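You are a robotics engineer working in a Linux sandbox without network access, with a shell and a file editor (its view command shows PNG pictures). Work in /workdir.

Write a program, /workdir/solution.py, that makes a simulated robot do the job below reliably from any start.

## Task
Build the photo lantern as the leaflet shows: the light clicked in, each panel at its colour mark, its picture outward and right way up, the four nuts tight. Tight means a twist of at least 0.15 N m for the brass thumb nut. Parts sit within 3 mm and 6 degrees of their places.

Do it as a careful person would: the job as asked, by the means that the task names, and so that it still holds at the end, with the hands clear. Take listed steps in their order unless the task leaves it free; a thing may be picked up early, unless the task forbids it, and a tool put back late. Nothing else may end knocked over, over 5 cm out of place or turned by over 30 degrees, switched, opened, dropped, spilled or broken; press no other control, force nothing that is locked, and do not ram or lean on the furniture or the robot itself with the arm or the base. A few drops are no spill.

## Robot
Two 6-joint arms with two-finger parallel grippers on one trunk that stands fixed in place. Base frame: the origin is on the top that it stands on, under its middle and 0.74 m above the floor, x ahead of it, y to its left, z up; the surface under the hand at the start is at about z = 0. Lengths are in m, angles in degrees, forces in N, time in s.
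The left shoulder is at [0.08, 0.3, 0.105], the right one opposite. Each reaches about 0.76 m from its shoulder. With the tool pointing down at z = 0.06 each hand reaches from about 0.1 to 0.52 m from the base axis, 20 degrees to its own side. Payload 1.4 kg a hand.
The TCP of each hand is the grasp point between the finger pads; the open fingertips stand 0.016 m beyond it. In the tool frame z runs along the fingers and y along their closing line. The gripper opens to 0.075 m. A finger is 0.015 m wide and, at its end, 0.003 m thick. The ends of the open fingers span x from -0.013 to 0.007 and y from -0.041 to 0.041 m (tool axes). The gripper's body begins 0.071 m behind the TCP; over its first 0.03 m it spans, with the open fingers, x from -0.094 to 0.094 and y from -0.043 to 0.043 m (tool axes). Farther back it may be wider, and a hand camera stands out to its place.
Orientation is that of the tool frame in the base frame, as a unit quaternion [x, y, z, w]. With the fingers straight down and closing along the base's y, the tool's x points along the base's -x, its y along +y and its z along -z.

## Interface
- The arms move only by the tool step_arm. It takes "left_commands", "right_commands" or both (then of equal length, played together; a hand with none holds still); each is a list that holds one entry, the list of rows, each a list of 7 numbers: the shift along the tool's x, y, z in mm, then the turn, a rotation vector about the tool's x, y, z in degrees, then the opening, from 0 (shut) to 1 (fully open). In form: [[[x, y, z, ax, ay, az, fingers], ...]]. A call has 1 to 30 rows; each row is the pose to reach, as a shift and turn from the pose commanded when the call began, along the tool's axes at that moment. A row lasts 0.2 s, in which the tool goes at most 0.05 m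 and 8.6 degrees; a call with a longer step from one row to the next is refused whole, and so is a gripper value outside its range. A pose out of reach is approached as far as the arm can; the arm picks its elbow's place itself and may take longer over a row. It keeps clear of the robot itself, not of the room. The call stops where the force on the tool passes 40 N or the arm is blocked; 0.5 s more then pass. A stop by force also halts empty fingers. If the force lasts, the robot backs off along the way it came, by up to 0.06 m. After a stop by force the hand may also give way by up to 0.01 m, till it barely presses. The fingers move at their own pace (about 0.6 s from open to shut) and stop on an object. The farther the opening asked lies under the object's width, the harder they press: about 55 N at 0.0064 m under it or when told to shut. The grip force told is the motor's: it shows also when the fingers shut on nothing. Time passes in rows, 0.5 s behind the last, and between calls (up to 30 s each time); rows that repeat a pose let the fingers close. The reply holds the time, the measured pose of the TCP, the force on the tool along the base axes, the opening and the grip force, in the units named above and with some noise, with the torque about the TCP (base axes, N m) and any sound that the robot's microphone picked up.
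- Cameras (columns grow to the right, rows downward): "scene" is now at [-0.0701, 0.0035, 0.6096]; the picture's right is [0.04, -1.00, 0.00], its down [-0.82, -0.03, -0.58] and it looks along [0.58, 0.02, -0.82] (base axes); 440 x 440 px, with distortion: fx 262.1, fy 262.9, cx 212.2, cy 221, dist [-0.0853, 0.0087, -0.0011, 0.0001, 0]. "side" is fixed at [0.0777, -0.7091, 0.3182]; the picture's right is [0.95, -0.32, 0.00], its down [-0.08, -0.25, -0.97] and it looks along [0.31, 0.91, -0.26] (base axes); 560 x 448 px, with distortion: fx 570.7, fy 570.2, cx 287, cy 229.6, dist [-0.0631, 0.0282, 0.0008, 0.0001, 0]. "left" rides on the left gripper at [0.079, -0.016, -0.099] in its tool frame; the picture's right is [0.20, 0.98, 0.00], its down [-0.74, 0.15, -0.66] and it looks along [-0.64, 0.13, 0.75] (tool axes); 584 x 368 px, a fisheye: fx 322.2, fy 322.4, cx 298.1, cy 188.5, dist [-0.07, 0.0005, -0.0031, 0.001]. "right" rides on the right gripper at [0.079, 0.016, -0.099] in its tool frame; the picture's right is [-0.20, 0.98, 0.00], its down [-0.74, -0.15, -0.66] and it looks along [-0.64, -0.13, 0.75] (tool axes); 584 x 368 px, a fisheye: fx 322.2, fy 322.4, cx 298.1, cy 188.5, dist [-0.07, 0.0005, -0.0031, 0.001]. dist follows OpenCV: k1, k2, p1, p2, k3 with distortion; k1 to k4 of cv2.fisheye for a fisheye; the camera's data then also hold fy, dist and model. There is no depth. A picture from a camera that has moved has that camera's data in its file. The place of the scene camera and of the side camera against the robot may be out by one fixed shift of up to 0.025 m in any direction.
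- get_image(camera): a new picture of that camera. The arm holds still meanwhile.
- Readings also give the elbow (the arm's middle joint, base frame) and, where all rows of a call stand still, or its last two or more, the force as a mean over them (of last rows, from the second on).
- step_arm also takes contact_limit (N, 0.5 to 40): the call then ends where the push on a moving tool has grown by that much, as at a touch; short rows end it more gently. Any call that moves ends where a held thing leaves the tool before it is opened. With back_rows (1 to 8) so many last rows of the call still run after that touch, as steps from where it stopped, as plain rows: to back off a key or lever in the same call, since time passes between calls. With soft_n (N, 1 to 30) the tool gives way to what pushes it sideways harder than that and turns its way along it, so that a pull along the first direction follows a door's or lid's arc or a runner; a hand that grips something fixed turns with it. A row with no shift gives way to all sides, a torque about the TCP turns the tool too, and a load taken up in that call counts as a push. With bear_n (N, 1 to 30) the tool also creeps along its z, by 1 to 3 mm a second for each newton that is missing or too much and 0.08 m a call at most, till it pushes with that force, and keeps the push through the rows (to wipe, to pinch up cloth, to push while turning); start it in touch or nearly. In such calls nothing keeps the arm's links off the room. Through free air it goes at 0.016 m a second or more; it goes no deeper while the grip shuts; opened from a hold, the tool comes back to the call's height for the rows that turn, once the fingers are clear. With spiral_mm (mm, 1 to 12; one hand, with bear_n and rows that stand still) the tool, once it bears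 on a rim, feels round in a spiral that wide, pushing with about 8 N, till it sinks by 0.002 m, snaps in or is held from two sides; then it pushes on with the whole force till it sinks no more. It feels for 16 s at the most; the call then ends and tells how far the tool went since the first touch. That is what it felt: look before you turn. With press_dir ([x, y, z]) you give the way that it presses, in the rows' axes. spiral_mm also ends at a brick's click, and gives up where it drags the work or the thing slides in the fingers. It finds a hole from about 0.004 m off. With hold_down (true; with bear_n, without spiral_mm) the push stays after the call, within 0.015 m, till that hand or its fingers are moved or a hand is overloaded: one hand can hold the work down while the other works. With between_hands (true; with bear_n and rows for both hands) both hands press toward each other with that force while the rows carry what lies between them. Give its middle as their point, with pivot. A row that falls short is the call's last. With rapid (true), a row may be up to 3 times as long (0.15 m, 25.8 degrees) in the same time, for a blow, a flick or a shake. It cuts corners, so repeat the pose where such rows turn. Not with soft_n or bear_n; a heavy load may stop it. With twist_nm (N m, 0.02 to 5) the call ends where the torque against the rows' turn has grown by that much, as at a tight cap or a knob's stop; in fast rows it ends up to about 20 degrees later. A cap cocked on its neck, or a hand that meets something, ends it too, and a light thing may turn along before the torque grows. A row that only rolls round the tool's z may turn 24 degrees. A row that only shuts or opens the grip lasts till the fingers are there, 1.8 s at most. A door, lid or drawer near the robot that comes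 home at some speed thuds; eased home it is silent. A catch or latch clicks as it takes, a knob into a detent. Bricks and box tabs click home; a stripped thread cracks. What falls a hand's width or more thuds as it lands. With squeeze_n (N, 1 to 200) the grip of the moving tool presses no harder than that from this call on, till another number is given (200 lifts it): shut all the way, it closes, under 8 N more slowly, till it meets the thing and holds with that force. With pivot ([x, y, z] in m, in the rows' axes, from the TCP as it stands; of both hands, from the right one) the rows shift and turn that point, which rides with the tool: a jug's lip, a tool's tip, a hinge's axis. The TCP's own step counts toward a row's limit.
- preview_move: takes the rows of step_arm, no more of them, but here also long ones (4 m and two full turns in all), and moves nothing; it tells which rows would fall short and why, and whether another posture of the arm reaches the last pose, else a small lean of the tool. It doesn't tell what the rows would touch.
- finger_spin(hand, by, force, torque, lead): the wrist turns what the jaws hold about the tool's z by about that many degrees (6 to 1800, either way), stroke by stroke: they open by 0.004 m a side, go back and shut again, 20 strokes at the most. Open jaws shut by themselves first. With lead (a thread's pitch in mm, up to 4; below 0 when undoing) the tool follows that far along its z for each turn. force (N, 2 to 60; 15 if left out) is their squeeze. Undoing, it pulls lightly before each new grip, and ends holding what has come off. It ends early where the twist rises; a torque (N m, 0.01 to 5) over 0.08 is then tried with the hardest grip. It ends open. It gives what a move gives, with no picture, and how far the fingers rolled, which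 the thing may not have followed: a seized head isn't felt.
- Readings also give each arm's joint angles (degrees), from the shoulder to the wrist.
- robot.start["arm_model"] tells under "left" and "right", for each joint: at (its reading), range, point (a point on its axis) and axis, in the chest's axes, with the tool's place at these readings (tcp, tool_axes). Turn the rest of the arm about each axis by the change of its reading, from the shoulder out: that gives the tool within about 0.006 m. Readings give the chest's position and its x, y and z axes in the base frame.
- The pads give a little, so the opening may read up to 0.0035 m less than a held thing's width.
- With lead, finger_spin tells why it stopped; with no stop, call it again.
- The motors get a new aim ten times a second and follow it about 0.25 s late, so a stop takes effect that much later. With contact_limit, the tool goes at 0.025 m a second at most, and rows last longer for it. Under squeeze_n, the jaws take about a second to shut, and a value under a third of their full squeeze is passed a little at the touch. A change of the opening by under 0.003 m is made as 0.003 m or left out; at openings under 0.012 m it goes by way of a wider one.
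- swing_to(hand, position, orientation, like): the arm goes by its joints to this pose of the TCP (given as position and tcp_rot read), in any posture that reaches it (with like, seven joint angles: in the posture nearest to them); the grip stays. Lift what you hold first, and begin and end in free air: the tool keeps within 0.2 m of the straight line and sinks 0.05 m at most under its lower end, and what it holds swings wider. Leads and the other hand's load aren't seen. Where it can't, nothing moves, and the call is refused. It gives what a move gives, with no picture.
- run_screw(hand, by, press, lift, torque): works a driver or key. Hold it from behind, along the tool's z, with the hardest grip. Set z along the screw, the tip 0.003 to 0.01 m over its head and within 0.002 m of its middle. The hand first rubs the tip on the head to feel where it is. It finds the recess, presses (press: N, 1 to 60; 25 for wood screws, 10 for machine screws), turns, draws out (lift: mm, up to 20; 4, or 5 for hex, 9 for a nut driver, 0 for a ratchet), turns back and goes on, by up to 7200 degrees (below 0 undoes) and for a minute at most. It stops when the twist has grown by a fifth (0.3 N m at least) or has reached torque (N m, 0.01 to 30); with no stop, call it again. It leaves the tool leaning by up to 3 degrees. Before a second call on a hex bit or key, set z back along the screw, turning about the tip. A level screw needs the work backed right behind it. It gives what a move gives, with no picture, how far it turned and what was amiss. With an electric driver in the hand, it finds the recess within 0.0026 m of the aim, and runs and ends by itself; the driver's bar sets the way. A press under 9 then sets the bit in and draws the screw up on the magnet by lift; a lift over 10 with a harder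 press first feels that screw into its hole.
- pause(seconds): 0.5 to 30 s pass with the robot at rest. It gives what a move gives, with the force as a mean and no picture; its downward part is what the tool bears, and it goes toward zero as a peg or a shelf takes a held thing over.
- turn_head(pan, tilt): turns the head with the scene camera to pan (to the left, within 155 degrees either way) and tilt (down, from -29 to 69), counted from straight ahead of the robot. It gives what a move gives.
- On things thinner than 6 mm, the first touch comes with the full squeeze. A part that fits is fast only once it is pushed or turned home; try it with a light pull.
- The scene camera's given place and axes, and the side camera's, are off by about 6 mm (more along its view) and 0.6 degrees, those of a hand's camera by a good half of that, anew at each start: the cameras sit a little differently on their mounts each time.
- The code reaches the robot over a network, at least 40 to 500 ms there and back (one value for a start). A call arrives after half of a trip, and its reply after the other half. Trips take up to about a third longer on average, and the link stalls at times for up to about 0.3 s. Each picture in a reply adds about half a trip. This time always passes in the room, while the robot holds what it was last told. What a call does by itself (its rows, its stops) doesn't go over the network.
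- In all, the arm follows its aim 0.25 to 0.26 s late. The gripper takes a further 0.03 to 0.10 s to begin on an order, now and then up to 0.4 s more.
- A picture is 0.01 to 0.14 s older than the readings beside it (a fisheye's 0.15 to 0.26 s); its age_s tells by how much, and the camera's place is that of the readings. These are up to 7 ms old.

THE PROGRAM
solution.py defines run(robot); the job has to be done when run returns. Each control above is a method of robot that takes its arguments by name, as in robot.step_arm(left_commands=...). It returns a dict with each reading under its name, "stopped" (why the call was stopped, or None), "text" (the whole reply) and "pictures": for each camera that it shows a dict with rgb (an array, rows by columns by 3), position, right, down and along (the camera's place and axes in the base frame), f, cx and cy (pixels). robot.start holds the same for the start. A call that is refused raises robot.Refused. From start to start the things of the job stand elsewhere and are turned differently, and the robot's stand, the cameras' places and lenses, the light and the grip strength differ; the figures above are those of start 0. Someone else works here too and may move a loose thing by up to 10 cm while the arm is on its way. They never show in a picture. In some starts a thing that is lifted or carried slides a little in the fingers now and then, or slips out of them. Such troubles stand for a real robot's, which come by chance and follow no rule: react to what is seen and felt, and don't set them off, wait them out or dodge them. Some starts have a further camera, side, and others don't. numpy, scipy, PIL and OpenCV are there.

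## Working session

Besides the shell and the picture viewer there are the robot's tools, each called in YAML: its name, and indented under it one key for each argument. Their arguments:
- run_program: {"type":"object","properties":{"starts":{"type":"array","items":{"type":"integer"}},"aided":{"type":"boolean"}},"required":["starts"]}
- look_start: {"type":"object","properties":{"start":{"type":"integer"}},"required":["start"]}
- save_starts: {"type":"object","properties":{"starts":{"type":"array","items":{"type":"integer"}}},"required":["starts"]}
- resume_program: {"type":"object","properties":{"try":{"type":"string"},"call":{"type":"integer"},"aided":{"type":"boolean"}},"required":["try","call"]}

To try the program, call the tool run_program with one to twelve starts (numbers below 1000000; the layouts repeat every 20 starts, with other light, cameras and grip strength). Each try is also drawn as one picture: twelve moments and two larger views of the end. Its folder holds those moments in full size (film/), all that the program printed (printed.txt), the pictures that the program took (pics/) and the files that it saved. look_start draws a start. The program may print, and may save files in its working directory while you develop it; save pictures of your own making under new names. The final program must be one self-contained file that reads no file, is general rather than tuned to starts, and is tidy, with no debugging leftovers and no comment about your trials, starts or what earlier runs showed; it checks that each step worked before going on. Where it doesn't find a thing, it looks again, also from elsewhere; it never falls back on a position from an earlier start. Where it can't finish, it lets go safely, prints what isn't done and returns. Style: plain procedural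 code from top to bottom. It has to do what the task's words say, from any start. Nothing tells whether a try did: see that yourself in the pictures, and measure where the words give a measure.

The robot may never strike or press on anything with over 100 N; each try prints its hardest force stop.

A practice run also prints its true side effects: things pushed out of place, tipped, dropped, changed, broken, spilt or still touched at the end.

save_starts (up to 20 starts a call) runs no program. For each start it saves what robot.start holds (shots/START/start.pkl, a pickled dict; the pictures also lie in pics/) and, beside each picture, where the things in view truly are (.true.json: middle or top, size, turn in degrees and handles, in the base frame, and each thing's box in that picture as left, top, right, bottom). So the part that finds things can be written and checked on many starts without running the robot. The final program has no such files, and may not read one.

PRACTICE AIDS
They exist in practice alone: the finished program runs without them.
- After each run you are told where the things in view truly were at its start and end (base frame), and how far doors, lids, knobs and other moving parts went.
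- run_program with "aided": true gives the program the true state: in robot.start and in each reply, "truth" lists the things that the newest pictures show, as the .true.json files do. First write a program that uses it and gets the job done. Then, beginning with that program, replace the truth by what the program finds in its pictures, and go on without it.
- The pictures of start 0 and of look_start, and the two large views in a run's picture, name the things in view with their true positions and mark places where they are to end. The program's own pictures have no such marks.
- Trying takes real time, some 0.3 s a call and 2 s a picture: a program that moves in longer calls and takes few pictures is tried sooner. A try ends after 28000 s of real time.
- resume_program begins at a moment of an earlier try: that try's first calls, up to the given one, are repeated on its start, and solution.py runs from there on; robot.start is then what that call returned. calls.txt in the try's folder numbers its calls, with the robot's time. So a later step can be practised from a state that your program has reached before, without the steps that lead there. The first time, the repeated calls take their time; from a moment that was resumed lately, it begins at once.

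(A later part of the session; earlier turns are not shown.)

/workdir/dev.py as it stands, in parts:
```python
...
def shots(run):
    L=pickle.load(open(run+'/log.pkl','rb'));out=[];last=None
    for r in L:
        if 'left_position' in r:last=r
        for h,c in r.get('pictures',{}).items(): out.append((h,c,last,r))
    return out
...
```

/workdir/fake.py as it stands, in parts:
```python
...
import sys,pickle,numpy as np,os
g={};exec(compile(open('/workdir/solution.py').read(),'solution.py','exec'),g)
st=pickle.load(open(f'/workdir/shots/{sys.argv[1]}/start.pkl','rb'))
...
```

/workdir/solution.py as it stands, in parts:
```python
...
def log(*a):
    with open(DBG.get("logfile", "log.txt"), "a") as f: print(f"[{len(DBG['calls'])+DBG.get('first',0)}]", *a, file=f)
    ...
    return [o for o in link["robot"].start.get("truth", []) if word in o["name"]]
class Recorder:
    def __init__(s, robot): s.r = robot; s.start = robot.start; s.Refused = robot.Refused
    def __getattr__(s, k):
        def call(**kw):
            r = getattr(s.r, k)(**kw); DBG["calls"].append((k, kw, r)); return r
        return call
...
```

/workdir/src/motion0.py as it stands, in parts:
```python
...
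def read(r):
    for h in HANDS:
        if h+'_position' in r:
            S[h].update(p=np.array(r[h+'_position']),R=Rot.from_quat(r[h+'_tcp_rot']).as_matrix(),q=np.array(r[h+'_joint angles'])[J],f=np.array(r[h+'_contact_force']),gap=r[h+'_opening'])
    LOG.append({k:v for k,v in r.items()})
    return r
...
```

```bash
cd /workdir; cat > replay.py <<'E'
"""replay(run_dir, hook=None, sol=None, upto=None): runs the run's solution.py (or sol) against the recorded replies. returns globals"""
import sys,pickle,numpy as np,os
class End(BaseException):pass
def replay(run,hook=None,sol=None,upto=None,patch=None,before=None):
    run=os.path.abspath(run);g={};f=sol or run+'/solution.py';exec(compile(open(f).read(),f,'exec'),g)
    st,calls=pickle.load(open(run+'/log.pkl','rb'))
    os.makedirs('/tmp/replay',exist_ok=True);g['DBG']['logfile']='/tmp/replay/log.txt';open('/tmp/replay/log.txt','w')
    g['DBG']['hook']=(lambda *a:hook(g,*a)) if hook else (lambda *a:None)
    class R:
        start=st;Refused=ValueError;i=0
        def __getattr__(s,k):
            def call(**kw):
                if R.i>=len(calls) or (upto and R.i+g['DBG'].get('first',0)>=upto):raise End()
                if before:before(g,R.i+g['DBG'].get('first',0),k,kw)
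                c=calls[R.i];R.i+=1
                if c[0]!=k:print('replay diverges at',R.i,k,c[0]);raise End()
                return c[2]
            return call
    if patch:patch(g)
    cwd=os.getcwd();os.chdir('/tmp/replay')
    try:g['main'](g['Recorder'](R()))
    except End:pass
    finally:os.chdir(cwd)
    return g
E
cat > t3.py <<'E'
from replay import *
def before(g,i,k,kw):
    if 23<=i<=48:
        a=g['arms']['left'];print(i,k[:5],'aim',a['aim']-q0.setdefault(0,a['q'].copy()),'q',a['q']-q0[0],'lag',a['aim']-a['q'])
q0={}
replay('runs/006_start0',upto=50,before=before)
E
OMP_NUM_THREADS=1 python3 t3.py
```

```text
23 step_ aim [ 0.26  0.16 -0.06 -0.21  0.32  0.07] q [0. 0. 0. 0. 0. 0.] lag [ 0.26  0.16 -0.06 -0.21  0.32  0.07]
24 step_ aim [ 0.82  0.17  0.54 -0.26  1.02  0.49] q [ 0.69 -0.07  0.45 -0.29  0.74  0.3 ] lag [0.13 0.24 0.1  0.02 0.28 0.18]
25 step_ aim [0.13 0.14 0.06 0.25 1.   0.59] q [ 0.29 -0.07  0.46 -0.04  0.77  0.32] lag [-0.16  0.21 -0.4   0.28  0.23  0.27]
26 step_ aim [ 0.46  0.17 -0.16  0.22  0.44  0.68] q [ 0.67  0.01  0.31 -0.01  0.77  0.57] lag [-0.21  0.16 -0.47  0.24 -0.33  0.11]
27 step_ aim [ 0.38  0.17 -0.26 -0.07  0.39  0.26] q [ 0.56  0.15 -0.12 -0.01  0.69  0.53] lag [-0.18  0.02 -0.15 -0.05 -0.3  -0.26]
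28 step_ aim [ 0.28 -0.46  0.32 -0.11  0.33  0.14] q [ 0.5   0.15 -0.11  0.07  0.76  0.6 ] lag [-0.22 -0.61  0.44 -0.19 -0.43 -0.46]
29 pause aim [ 0.19 -0.59  0.58 -0.23  0.3  -0.  ] q [ 0.43 -0.1   0.18  0.02  0.73  0.17] lag [-0.24 -0.48  0.4  -0.25 -0.43 -0.18]
30 step_ aim [ 0.19 -0.59  0.58 -0.23  0.3  -0.  ] q [ 0.47 -0.14  0.27 -0.01  0.74  0.21] lag [-0.28 -0.45  0.32 -0.22 -0.44 -0.21]
31 step_ aim [-0.36 -1.57  2.02 -1.84 -0.03 -0.21] q [-0.11 -1.44  2.11 -1.88  0.17 -0.06] lag [-0.25 -0.13 -0.09  0.04 -0.2  -0.15]
32 step_ aim [-0.42 -0.9   1.43 -1.32  0.59  0.1 ] q [-0.26 -0.95  1.64 -1.48  0.48 -0.07] lag [-0.16  0.05 -0.21  0.17  0.11  0.18]
33 step_ aim [-0.29 -1.27  1.39 -1.59  0.19  0.14] q [-0.13 -1.04  1.4  -1.48  0.23 -0.08] lag [-0.16 -0.23 -0.   -0.11 -0.05  0.22]
34 step_ aim [-0.19 -1.3   2.   -1.68  0.44  0.19] q [-0.21 -1.07  1.94 -1.67  0.19  0.04] lag [ 0.02 -0.23  0.06 -0.01  0.24  0.14]
35 step_ aim [-0.12 -1.29  1.59 -1.42  0.53 -0.15] q [-0.21 -1.12  1.97 -1.71  0.43 -0.03] lag [ 0.09 -0.17 -0.38  0.29  0.1  -0.12]
36 pause aim [-0.05 -1.    1.34 -1.33  0.52 -0.15] q [-0.01 -1.01  1.8  -1.6   0.5   0.06] lag [-0.04  0.   -0.47  0.26  0.03 -0.2 ]
37 step_ aim [-0.05 -1.    1.34 -1.33  0.52 -0.15] q [-0.01 -0.94  1.65 -1.5   0.49  0.05] lag [-0.03 -0.06 -0.31  0.17  0.03 -0.2 ]
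38 step_ aim [ 0.55 -2.26  3.2  -2.58  0.65  0.45] q [ 0.53 -1.54  2.6  -2.06  0.74  0.61] lag [ 0.02 -0.72  0.6  -0.51 -0.09 -0.16]
39 step_ aim [ 0.6  -2.56  3.48 -2.85  0.46  0.17] q [ 0.62 -2.02  3.23 -2.51  0.85  0.37] lag [-0.02 -0.54  0.24 -0.34 -0.39 -0.2 ]
40 step_ aim [ 0.41 -2.61  2.64 -2.91  0.2   0.07] q [ 0.62 -2.26  2.96 -2.71  0.65  0.37] lag [-0.21 -0.35 -0.32 -0.2  -0.45 -0.29]
41 step_ aim [ 0.37 -2.07  3.33 -2.31 -0.02 -0.02] q [ 0.26 -2.4   3.39 -2.8  -0.21 -0.1 ] lag [ 0.12  0.33 -0.06  0.48  0.19  0.08]
42 step_ aim [ 0.31 -1.81  2.74 -2.12  0.35  0.16] q [ 0.42 -2.17  3.4  -2.58  0.11  0.08] lag [-0.11  0.36 -0.66  0.45  0.24  0.08]
43 step_ aim [ 0.39 -1.69  2.48 -2.1   0.72  0.35] q [ 0.38 -2.01  3.07 -2.44  0.44  0.32] lag [ 0.01  0.32 -0.59  0.34  0.29  0.03]
44 step_ aim [ 0.81 -1.37  2.2  -1.54  1.89  0.6 ] q [ 0.58 -1.55  2.54 -1.79  1.36  0.44] lag [ 0.22  0.18 -0.34  0.25  0.53  0.16]
45 step_ aim [ 1.14 -2.07  2.8  -2.21  2.11  0.72] q [ 0.94 -1.84  2.71 -2.22  1.93  0.53] lag [ 0.2  -0.23  0.09  0.01  0.18  0.18]
46 step_ aim [ 1.14 -1.53  2.89 -1.73  1.44  0.75] q [ 0.9  -1.78  2.84 -2.05  1.39  0.47] lag [0.24 0.25 0.04 0.31 0.05 0.28]
47 step_ aim [ 1.15 -1.46  2.43 -1.68  1.73  0.8 ] q [ 1.05 -1.49  2.68 -1.78  1.55  0.56] lag [ 0.1   0.03 -0.25  0.09  0.18  0.24]
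48 step_ aim [ 1.   -1.94  2.84 -2.02  1.8   0.82] q [ 1.15 -1.67  2.77 -1.97  1.84  1.  ] lag [-0.15 -0.27  0.07 -0.05 -0.03 -0.18]
```

```bash
cd /workdir && ls -la && wc -l src/*.py
```

```text
total 971008
drwxr-xr-x  8 agent agent      4096 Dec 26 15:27 .
drwxr-xr-x 22 root  root       4096 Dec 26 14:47 ..
-rw-r--r--  1 agent agent      4274 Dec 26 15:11 ba1.py
-rw-r--r--  1 agent agent      2021 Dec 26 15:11 ba2.py
-rw-r--r--  1 agent agent      1198 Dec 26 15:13 ba3.py
-rw-r--r--  1 agent agent 168557075 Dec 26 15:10 cal1.pkl
-rw-r--r--  1 agent agent 412422013 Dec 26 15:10 cal2.pkl
-rw-r--r--  1 agent agent 412422014 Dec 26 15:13 cal3.pkl
-rw-r--r--  1 agent agent    736305 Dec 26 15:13 cal4.pkl
-rw-r--r--  1 agent agent      1629 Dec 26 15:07 dev.py
-rw-r--r--  1 agent agent      1582 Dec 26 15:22 fake.py
-rw-r--r--  1 agent agent      1931 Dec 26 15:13 kcal.py
-rw-r--r--  1 agent agent      1176 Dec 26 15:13 kcal2.py
-rw-r--r--  1 agent agent      1903 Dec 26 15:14 kcal3.py
-rw-r--r--  1 agent agent      1803 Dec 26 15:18 kcal4.py
-rw-r--r--  1 agent agent      2279 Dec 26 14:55 kin.py
-rwxr-xr-x  1 agent agent       200 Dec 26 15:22 mk.sh
drwxr-xr-x  2 agent agent      4096 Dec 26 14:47 pics
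-rw-r--r--  1 agent agent      1221 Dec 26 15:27 replay.py
drwxr-xr-x  9 agent agent      4096 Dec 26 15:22 runs
drwxr-xr-x 22 agent agent      4096 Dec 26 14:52 shots
-rw-r--r--  1 agent agent     42267 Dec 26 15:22 solution.py
drwxr-xr-x  2 agent agent      4096 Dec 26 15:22 src
drwxr-xr-x  3 agent agent      4096 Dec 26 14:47 start0
-rw-r--r--  1 agent agent      1047 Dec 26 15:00 t1.py
-rw-r--r--  1 agent agent       284 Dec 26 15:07 t2.py
-rw-r--r--  1 agent agent       243 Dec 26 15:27 t3.py
-rw-r--r--  1 agent agent       828 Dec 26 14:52 tools_dump.py
-rw-r--r--  1 agent agent       879 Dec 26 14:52 tools_dump2.py
drwxr-xr-x  2 agent agent      4096 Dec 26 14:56 view
-rw-r--r--  1 agent agent      1713 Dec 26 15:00 vis0.py
  127 src/arm.py
   36 src/dbg.py
  242 src/est.py
   27 src/exp1.py
   23 src/exp2.py
   40 src/exp3.py
  118 src/find.py
  269 src/fit.py
   87 src/geo.py
    5 src/head.py
   75 src/motion0.py
   71 src/shapes.py
 1120 total
```

```bash
cd /workdir && cat src/head.py src/geo.py src/fit.py src/shapes.py
```

```text
import numpy as np
import cv2
from scipy.optimize import least_squares
from scipy.spatial import ConvexHull
from scipy.spatial.transform import Rotation
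# ---------------------------------------------------------------- poses and cameras

def rot(v):
    """Rotation matrix of a rotation vector in degrees."""
    return cv2.Rodrigues(np.radians(np.asarray(v, float)))[0]


def rvec(R):
    """Rotation vector, in degrees, of a rotation matrix or a pose."""
    return Rotation.from_matrix(R[:3, :3]).as_rotvec(degrees=True)


def pose(p=(0, 0, 0), R=None):
    T = np.eye(4)
    T[:3, 3] = p
    if R is not None:
        T[:3, :3] = R[:3, :3]
    return T


def inv(T):
    return pose(-T[:3, :3].T @ T[:3, 3], T[:3, :3].T)


def turn(yaw):
    return rot((0, 0, yaw))


def nudge(x):
    """Pose of six numbers: a shift in mm and a rotation vector in degrees."""
    return pose(x[:3], rot(x[3:6]))


def six(T):
    return np.r_[T[:3, 3], rvec(T)]


def carry(T, P):
    return np.asarray(P, float) @ T[:3, :3].T + T[:3, 3]


def unit(v):
    return v / (np.linalg.norm(v, axis=-1, keepdims=True) + 1e-12)


def wrap(angle, period=360.0):
    return (angle + period / 2) % period - period / 2


def stated_pose(pic):
    axes = np.array([pic["right"], pic["down"], pic["along"]], float).T
    return pose(np.array(pic["position"]) * 1000, Rotation.from_matrix(axes).as_matrix())


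def project(pic, X):
    """Pixels of points given in the camera's frame."""
    k = pic["dist"]
    if pic["model"] == "fisheye":
        r = np.hypot(X[..., 0], X[..., 1]) + 1e-9
        t = np.minimum(np.arctan2(r, X[..., 2]), 1.5)
        t2 = t * t
        s = t * (1 + t2 * (k[0] + t2 * (k[1] + t2 * (k[2] + t2 * k[3])))) / r
        x, y = X[..., 0] * s, X[..., 1] * s
    else:
        z = np.maximum(X[..., 2], 1e-3)
        a, b = X[..., 0] / z, X[..., 1] / z
        r2 = np.minimum(a * a + b * b, 3.0)
        s = 1 + r2 * (k[0] + r2 * (k[1] + r2 * k[4]))
        x = a * s + 2 * k[2] * a * b + k[3] * (r2 + 2 * a * a)
        y = b * s + k[2] * (r2 + 2 * b * b) + 2 * k[3] * a * b
    return np.stack([pic["cx"] + pic["f"] * x, pic["cy"] + pic["fy"] * y], -1)


def rays(pic, uv):
    """Unit rays, in the camera's frame, through pixels."""
    K = np.array([[pic["f"], 0, pic["cx"]], [0, pic["fy"], pic["cy"]], [0, 0, 1.0]])
    undistort = cv2.fisheye.undistortPoints if pic["model"] == "fisheye" else cv2.undistortPoints
    flat = undistort(np.array(uv, float).reshape(-1, 1, 2), K, np.array(pic["dist"], float))[:, 0]
    return unit(np.c_[flat, np.ones(len(flat))])


def sample(image, uv):
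    """Image values at an array (rows, columns, 2) of pixels."""
    uv = np.clip(uv, -50, 5000).astype(np.float32)
    return cv2.remap(image, uv[..., 0], uv[..., 1], cv2.INTER_LINEAR, borderMode=cv2.BORDER_REPLICATE)


# ---------------------------------------------------------------- shapes and edge fitting

# Expected change of colour (brightness, red against blue, green) from outside to inside an edge.
ANY, BRIGHT, DARK = (0, 0, 0), (1, 0, 0), (-1, 0, 0)
WARM, COOL = (0.6, 0.8, 0), (-0.6, -0.8, 0)
# An edge may count only where it lies on the far or on the near side of its body.
BOTH, FAR, NEAR = 0, 1, -1
GAMMA = 2.0
TINTS = {"red": (-0.2, 0.4, -0.9), "green": (0, -0.6, 0.8), "blue": (0, -1, 0), "yellow": (0.4, 0.7, 0.6)}


def new_shape():
    """Edge pieces (middle, half length, way inward, tint, side), round barrels and convex solids."""
    return {"edges": np.zeros((0, 13)), "barrels": [], "solids": []}


def add_line(shape, a, b, inward=(0, 0, 0), tint=ANY, step=5.0, side=BOTH, margin=0.7):
    a, b = np.array(a, float), np.array(b, float)
    along = unit(b - a)
    length = np.linalg.norm(b - a) - 2 * margin
    n = max(1, round(length / step))
    rows = [[*(a + along * (margin + length * (k + 0.5) / n)), *(along * length / n / 2), *inward, *tint, side]
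            for k in range(n)]
    shape["edges"] = np.vstack([shape["edges"], rows])


def add_outline(shape, corners, z, tint=ANY, step=5.0, side=BOTH):
    """A level outline whose corners run anticlockwise."""
    for a, b in zip(corners, np.roll(corners, -1, 0)):
        inward = unit(np.array([a[1] - b[1], b[0] - a[0], 0.0]))
        add_line(shape, (*a, z), (*b, z), inward, tint, step, side)


def add_circle(shape, x, y, z, r, tint=ANY, n=20, side=BOTH):
    a = np.arange(n) * 2 * np.pi / n
    out = np.c_[np.cos(a), np.sin(a), 0 * a]
    along = np.c_[-np.sin(a), np.cos(a), 0 * a] * r * min(np.pi / n, 0.15)
    rows = np.c_[(x, y, z) + r * out, along, -out, np.tile((*tint, side), (n, 1))]
    shape["edges"] = np.vstack([shape["edges"], rows])


def add_solid(shape, points):
    planes = ConvexHull(np.array(points, float)).equations
    shape["solids"].append(planes[np.unique(planes.round(4), axis=0, return_index=True)[1]])


def add_block(shape, corners, z0, z1):
    add_solid(shape, [(*c, z) for c in corners for z in (z0, z1)])


def add_barrel(shape, x, y, z0, z1, r, tint=ANY, thin=False):
    """An upright cylinder; a thin one is measured by both its sides at once."""
    shape["barrels"].append((x, y, z0, z1, r, tint, thin))
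    a = np.arange(16) * np.pi / 8
    add_block(shape, np.c_[x + r * np.cos(a), y + r * np.sin(a)], z0, z1)


def rect(x, y, dx, dy):
    return np.array([(x + dx, y + dy), (x - dx, y + dy), (x - dx, y - dy), (x + dx, y - dy)], float)


def pieces(shape, eye):
    """All edge pieces as seen from eye, each with its half width if it is a thin barrel."""
    E = shape["edges"]
    E = E[((eye - E[:, :3]) * E[:, 6:9]).sum(1) * E[:, 12] >= 0]
    rows = [np.c_[E[:, :12], np.zeros(len(E))]]
    for x, y, z0, z1, r, tint, thin in shape["barrels"]:
        d = max(np.hypot(eye[0] - x, eye[1] - y), r * 1.01)
        toward = np.array([eye[0] - x, eye[1] - y, 0]) / d
        side = np.array([-toward[1], toward[0], 0])
        n = max(1, round((z1 - z0 - 1.4) / 4))
        half = (z1 - z0 - 1.4) / n / 2
        for k in range(n):
            middle = np.array([x, y, z0 + 0.7 + half * (2 * k + 1)])
            if thin:
                rows.append([[*middle, 0, 0, half, *side, *tint, r]])
                continue
            for sign in (1, -1):
                out = toward * r / d + sign * side * np.sqrt(1 - (r / d) ** 2)
                rows.append([[*(middle + r * out), 0, 0, half, *-out, *tint, 0]])
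    return np.vstack(rows)


def hidden(points, blockers, margin=0.0, skip=0.0):
    """Which points (camera frame) lie behind a solid of the (shape, pose in the camera) blockers."""
    out = np.zeros(len(points), bool)
    far = np.linalg.norm(points, axis=1)
    for shape, T in blockers:
        eye = inv(T)[:3, 3]
        ways = (points / far[:, None]) @ T[:3, :3]
        for planes in shape["solids"]:
            height = planes[:, :3] @ eye + planes[:, 3] - margin
            slope = ways @ planes[:, :3].T
            cut = -height / np.where(np.abs(slope) < 1e-9, 1e-9, slope)
            enter = np.where(slope <= -1e-9, cut, 0).max(1)
            leave = np.where(slope > -1e-9, cut, 1e9).min(1)
            out |= (enter < leave) & (enter < far - skip)
    return out


def in_picture(pic, uv, border=4):
    rows, columns = pic["rgb"].shape[:2]
    inside = (uv[:, 0] > border) & (uv[:, 0] < columns - 1 - border)
    inside &= (uv[:, 1] > border) & (uv[:, 1] < rows - 1 - border)
    return inside & (np.hypot(uv[:, 0] - pic["cx"], uv[:, 1] - pic["cy"]) < 315)


def visible_pieces(pic, shape, T, blockers):
    E = pieces(shape, inv(T)[:3, 3])
    X = carry(T, E[:, :3])
    keep = in_picture(pic, project(pic, X)) & (X[:, 2] > 10)
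    E, X = E[keep], X[keep]
    thin = E[:, 12] > 0
    keep = ~hidden(X, blockers, margin=1.2, skip=4.0)
    keep[~thin] &= ~hidden(X[~thin], [(shape, T)], margin=-0.15)
    keep[thin] &= ~hidden(X[thin], [(shape, T)], margin=-0.15, skip=14.0)
    return E[keep]


def colours(pic):
    """The picture's light as brightness, red against blue, and green against both."""
    if "colours" not in pic:
        mix = np.array([[0.58, 0.58, 0.58], [0.9, 0, -0.9], [-0.55, 1.1, -0.55]], np.float32)
        pic["colours"] = cv2.transform((pic["rgb"].astype(np.float32) / 255) ** GAMMA, mix)
    return pic["colours"]


def contrast_gain(light):
    """Scales a step of light at this brightness so that shade and full light count alike."""
    level = (np.maximum(light, 0) / 1.74 + 0.002) ** (1 / GAMMA)
    return 255 / GAMMA * level ** (1 - GAMMA) * 150 / (444 * level + 50)


def piece_geometry(pic, E, T):
    """Pixel, half length, inward normal and half width of each piece in the picture."""
    uv = project(pic, carry(T, E[:, :3]))
    along = project(pic, carry(T, E[:, :3] + E[:, 3:6])) - uv
    normal = unit(along)[:, ::-1] * (1, -1)
    inward = ((project(pic, carry(T, E[:, :3] + E[:, 6:9] * 0.5)) - uv) * normal).sum(1) * 2
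    normal[inward < 0] *= -1
    return uv, along, normal, np.abs(inward) * E[:, 12]


def edge_profiles(pic, E, T, reach):
    """How strong an edge each piece finds at every half pixel along its normal."""
    uv, along, normal, width = piece_geometry(pic, E, T)
    offsets = np.arange(-2 * reach, 2 * reach + 1) * 0.5
    kernel = np.arange(-5, 6) * np.exp(-np.arange(-5, 6) ** 2 / 5.0)
    kernel = (kernel / np.abs(kernel).sum() * 2).astype(np.float32)[None]
    wide = np.arange(-2 * reach - 5, 2 * reach + 6) * 0.5

    def strength(rows, shift, sign):
        line = uv[rows, None] + normal[rows, None] * (wide[None] + shift[:, None])[..., None]
        profile = sum(sample(colours(pic), line + along[rows, None] * k) for k in (-0.8, -0.4, 0, 0.4, 0.8)) / 5
        slope = cv2.filter2D(profile, -1, kernel)[:, 5:-5] * sign
        tint = E[rows, None, 9:12]
        value = np.where(tint.any(2), np.maximum((slope * tint).sum(2), 0), np.linalg.norm(slope, axis=2))
        return value * contrast_gain(profile[..., 0].mean(1, keepdims=True))

    out = strength(np.arange(len(E)), -width, 1)
    thin = np.nonzero(width > 0)[0]
    if len(thin):
        out[thin] = np.sqrt(out[thin] * strength(thin, width[thin], -1))
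    return uv, normal, offsets, out


def find_edges(pic, E, T, reach):
    """For each piece: the edge's pixel, its normal, and how far it can be trusted (0 to 1)."""
    uv, normal, offsets, g = edge_profiles(pic, E, T, reach)
    left, middle, right = g[:, :-2], g[:, 1:-1], g[:, 2:]
    score = np.where((middle > left) & (middle >= right), middle / (middle + 25), 0)
    score *= np.exp(-0.7 * (offsets[1:-1] / reach) ** 2)
    best = score.argmax(1)
    rows = np.arange(len(E))
    a, b, c = left[rows, best], middle[rows, best], right[rows, best]
    shift = offsets[best + 1] + 0.25 * (a - c) / np.minimum(a - 2 * b + c, -1e-6)
    trust = np.clip((b - 4) / 12, 0, 1) * (score[rows, best] > 0)
    return uv + normal * np.where(trust > 0, shift, 0)[:, None], normal, trust


def edge_maps(pic, blur):
    """Edge strength (0 to 1) across eight directions, spread over blur pixels."""
    key = ("maps", blur)
    if key not in pic:
        if "slopes" not in pic:
            image = cv2.GaussianBlur(colours(pic), (0, 0), 1.0)
            scale = contrast_gain(cv2.blur(image[..., 0], (9, 9)))[..., None] / 3
            dx, dy = cv2.Sobel(image, -1, 1, 0) * scale, cv2.Sobel(image, -1, 0, 1) * scale
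            size = np.sqrt((dx * dx + dy * dy).sum(2))
            way = 0.5 * np.arctan2(2 * (dx * dy).sum(2), (dx * dx - dy * dy).sum(2))
            size = np.maximum(size - 4, 0)
            pic["slopes"] = [size / (size + 15) * np.cos(way - k * np.pi / 8) ** 8 for k in range(8)]
        pic[key] = np.array([cv2.GaussianBlur(m, (0, 0), blur) - 0.7 * cv2.GaussianBlur(m, (0, 0), 2 * blur + 3)
                             for m in pic["slopes"]], np.float32)
    return pic[key]


def search(views, x, sigma, tries=1500):
    """The parameters near x at which the shapes lie best on the pictures' edges, found by sampling."""
    n = len(x)
    parts = []
    for pic, shape, place, blockers in views:
        E = visible_pieces(pic, shape, place(x), blockers)
        if len(E):
            E = E[:: len(E) // 260 + 1]
            uv, _, normal, _ = piece_geometry(pic, E, place(x))
            moves = np.array([(project(pic, carry(place(x + d * 0.1), E[:, :3])) - uv) * 10
                              for d in np.diag(sigma)], np.float32)
            way = np.round(np.arctan2(normal[:, 1], normal[:, 0]) * 8 / np.pi).astype(int) % 8
            parts.append((pic, uv.astype(np.float32), moves, way))
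    if not parts:
        return x
    reach = max(np.sqrt((m ** 2).sum((0, 2)).mean()) for _, _, m, _ in parts)
    chance = np.random.default_rng(0)
    seeds = np.zeros((1, n))
    spread = 1.1
    for blur in [b for b in (6.0, 3.0) if reach > 2 * b] + [1.5, 1.0]:
        draws = chance.standard_normal((tries, n)) * spread * chance.uniform(0.3, 1.2, (tries, 1))
        guesses = np.vstack([seeds, seeds[chance.integers(len(seeds), size=tries)] + draws]).astype(np.float32)
        score = -0.002 * (guesses ** 2).sum(1) / blur
        for pic, uv, moves, way in parts:
            maps = edge_maps(pic, blur)
            at = uv + np.tensordot(guesses, moves, 1) + 0.5
            column = np.clip(at[..., 0], 0, maps.shape[2] - 1).astype(int)
            row = np.clip(at[..., 1], 0, maps.shape[1] - 1).astype(int)
            score += maps[way, row, column].sum(1) / sum(len(p[1]) for p in parts)
        seeds = guesses[np.argsort(-score)[:12]]
        spread = min(spread * 0.6, 1.2 * blur / reach)
    return x + seeds[0] * sigma


def fit(views, sigma, start=None, reaches=(4, 3, 2), wide=False):
    """Fits parameters x, each expected within its sigma of zero, so that shapes lie on edges.

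    A view is (picture, shape, place, blockers), where place(x) is the shape's pose in the camera.
    Returns x, its covariance, the share of edge pieces found and their number."""
    sigma = np.array(sigma, float)
    x = np.zeros(len(sigma)) if start is None else np.array(start, float)
    if wide:
        x = search(views, x, sigma)
    prior = np.diag(sigma ** -2.0)
    stiffness, share, count = prior, 0.0, 0
    for reach in reaches:
        marks = []
        for pic, shape, place, blockers in views:
            E = visible_pieces(pic, shape, place(x), blockers)
            if len(E):
                marks.append((pic, E[:, :3], place, *find_edges(pic, E, place(x), reach)))
        if not marks:
            break
        trust = np.concatenate([m[5] for m in marks])

        def misses(y):
            return np.concatenate([((project(pic, carry(place(y), P)) - uv) * normal).sum(1)
                                   for pic, P, place, uv, normal, _ in marks])

        first = misses(x)
        slope = np.array([(misses(x + d * 0.01) - first) / (d.sum() * 0.01) for d in np.diag(sigma)]).T
        step = np.zeros(len(x))
        for scale in np.geomspace(reach / 2, max(0.45, reach / 5), 6):
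            weight = trust / (1 + ((first + slope @ step) / scale) ** 2) ** 2 / 0.7 ** 2
            stiffness = slope.T @ (slope * weight[:, None]) + prior
            step = -np.linalg.solve(stiffness, slope.T @ (weight * first) + prior @ x)
        x = x + step
        found = (np.abs(first + slope @ step) < 0.9) & (trust > 0.15)
        share, count = found.mean(), int(found.sum())
    return x, np.linalg.inv(stiffness), share, count


# ---------------------------------------------------------------- the kit and the gripper

SIDES = {"green": 0, "blue": 90, "red": 180, "yellow": 270}
RODS = rect(0, 0, 45, 45)
PINS = rect(93, 185, 31, 35)
STANDS = rect(59, -206, 33, 54)
MAT_TOP, BASE_TOP, ROD_TOP = 10.0, 25.3, 126.0
POST_HEIGHT, PANEL_HEIGHT, NUT_HEIGHT = 91.0, 88.0, 17.0


def board_shape():
    shape = new_shape()
    add_outline(shape, rect(22.2, 0, 132.7, 317.5), MAT_TOP, DARK, 15)
    add_outline(shape, rect(0, 0, 67.9, 67.9), 17.9, DARK, 7, FAR)
    add_outline(shape, rect(0, 0, 67.9, 67.9), MAT_TOP, DARK, 7, NEAR)
    add_block(shape, rect(0, 0, 67.9, 67.9), MAT_TOP, 17.9)
    return shape


def base_shape():
    shape = new_shape()
    for colour, yaw in SIDES.items():
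        add_outline(shape, rect(55.4, 0, 5.45, 23.9) @ turn(yaw)[:2, :2].T, 26.3, TINTS[colour])
    add_outline(shape, rect(0, 0, 59.55, 59.55), BASE_TOP, WARM, 7, FAR)
    add_block(shape, rect(0, 0, 59.55, 59.55), MAT_TOP, BASE_TOP - 0.5)
    add_circle(shape, 0, 0, 29.25, 26.15, COOL, 24, FAR)
    add_circle(shape, 0, 0, BASE_TOP, 26.15, COOL, 24, NEAR)
    add_circle(shape, 0, 0, 29.25, 22.2, WARM, 24, NEAR)
    add_circle(shape, 0, 0, BASE_TOP, 22.2, WARM, 24, FAR)
    for x, y in RODS:
        add_barrel(shape, x, y, BASE_TOP, 112, 2, thin=True)
        add_barrel(shape, x, y, 112, 124, 2, thin=True)
    return shape


def post_shape():
    """Its origin is the middle of its foot."""
    shape = new_shape()
    quarter = np.array([(10.1, 2.15), (10.1, 10.1), (2.15, 10.1), (2.15, 6.15), (-2.15, 6.15), (-2.15, 10.1)])
    for yaw in (0, 90, 180, 270):
        corners = quarter @ turn(yaw)[:2, :2].T
        for a, b in zip(corners, corners[1:]):
            inward = unit(np.array([a[1] - b[1], b[0] - a[0], 0]))
            add_line(shape, (*a, POST_HEIGHT), (*b, POST_HEIGHT), inward, BRIGHT, 3)
    add_circle(shape, 0, 0, POST_HEIGHT, 2.8, DARK, 8)
    add_block(shape, rect(0, 0, 10, 10), 0, POST_HEIGHT)
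    return shape


def panel_shape(colour):
    """Its origin is the middle of its lower edge; its picture faces along x."""
    shape = new_shape()
    add_block(shape, rect(0, 0, 1.5, 38.5), 0, PANEL_HEIGHT)
    return shape


def finger_shape():
    """In the tool's axes, with the pad at y = 0 and the finger on the side of positive y."""
    shape = new_shape()
    add_solid(shape, [(x, y, z) for z, half, deep in ((17, 8, 4), (-50, 27, 30), (-72, 27, 30))
                      for x in (-half, half) for y in (-1, deep)])
    return shape


def wrist_shape():
    shape = new_shape()
    add_block(shape, rect(0, 0, 32, 55), -105, -66)
    add_block(shape, rect(0, 0, 36, 36), -230, -105)
    return shape
```

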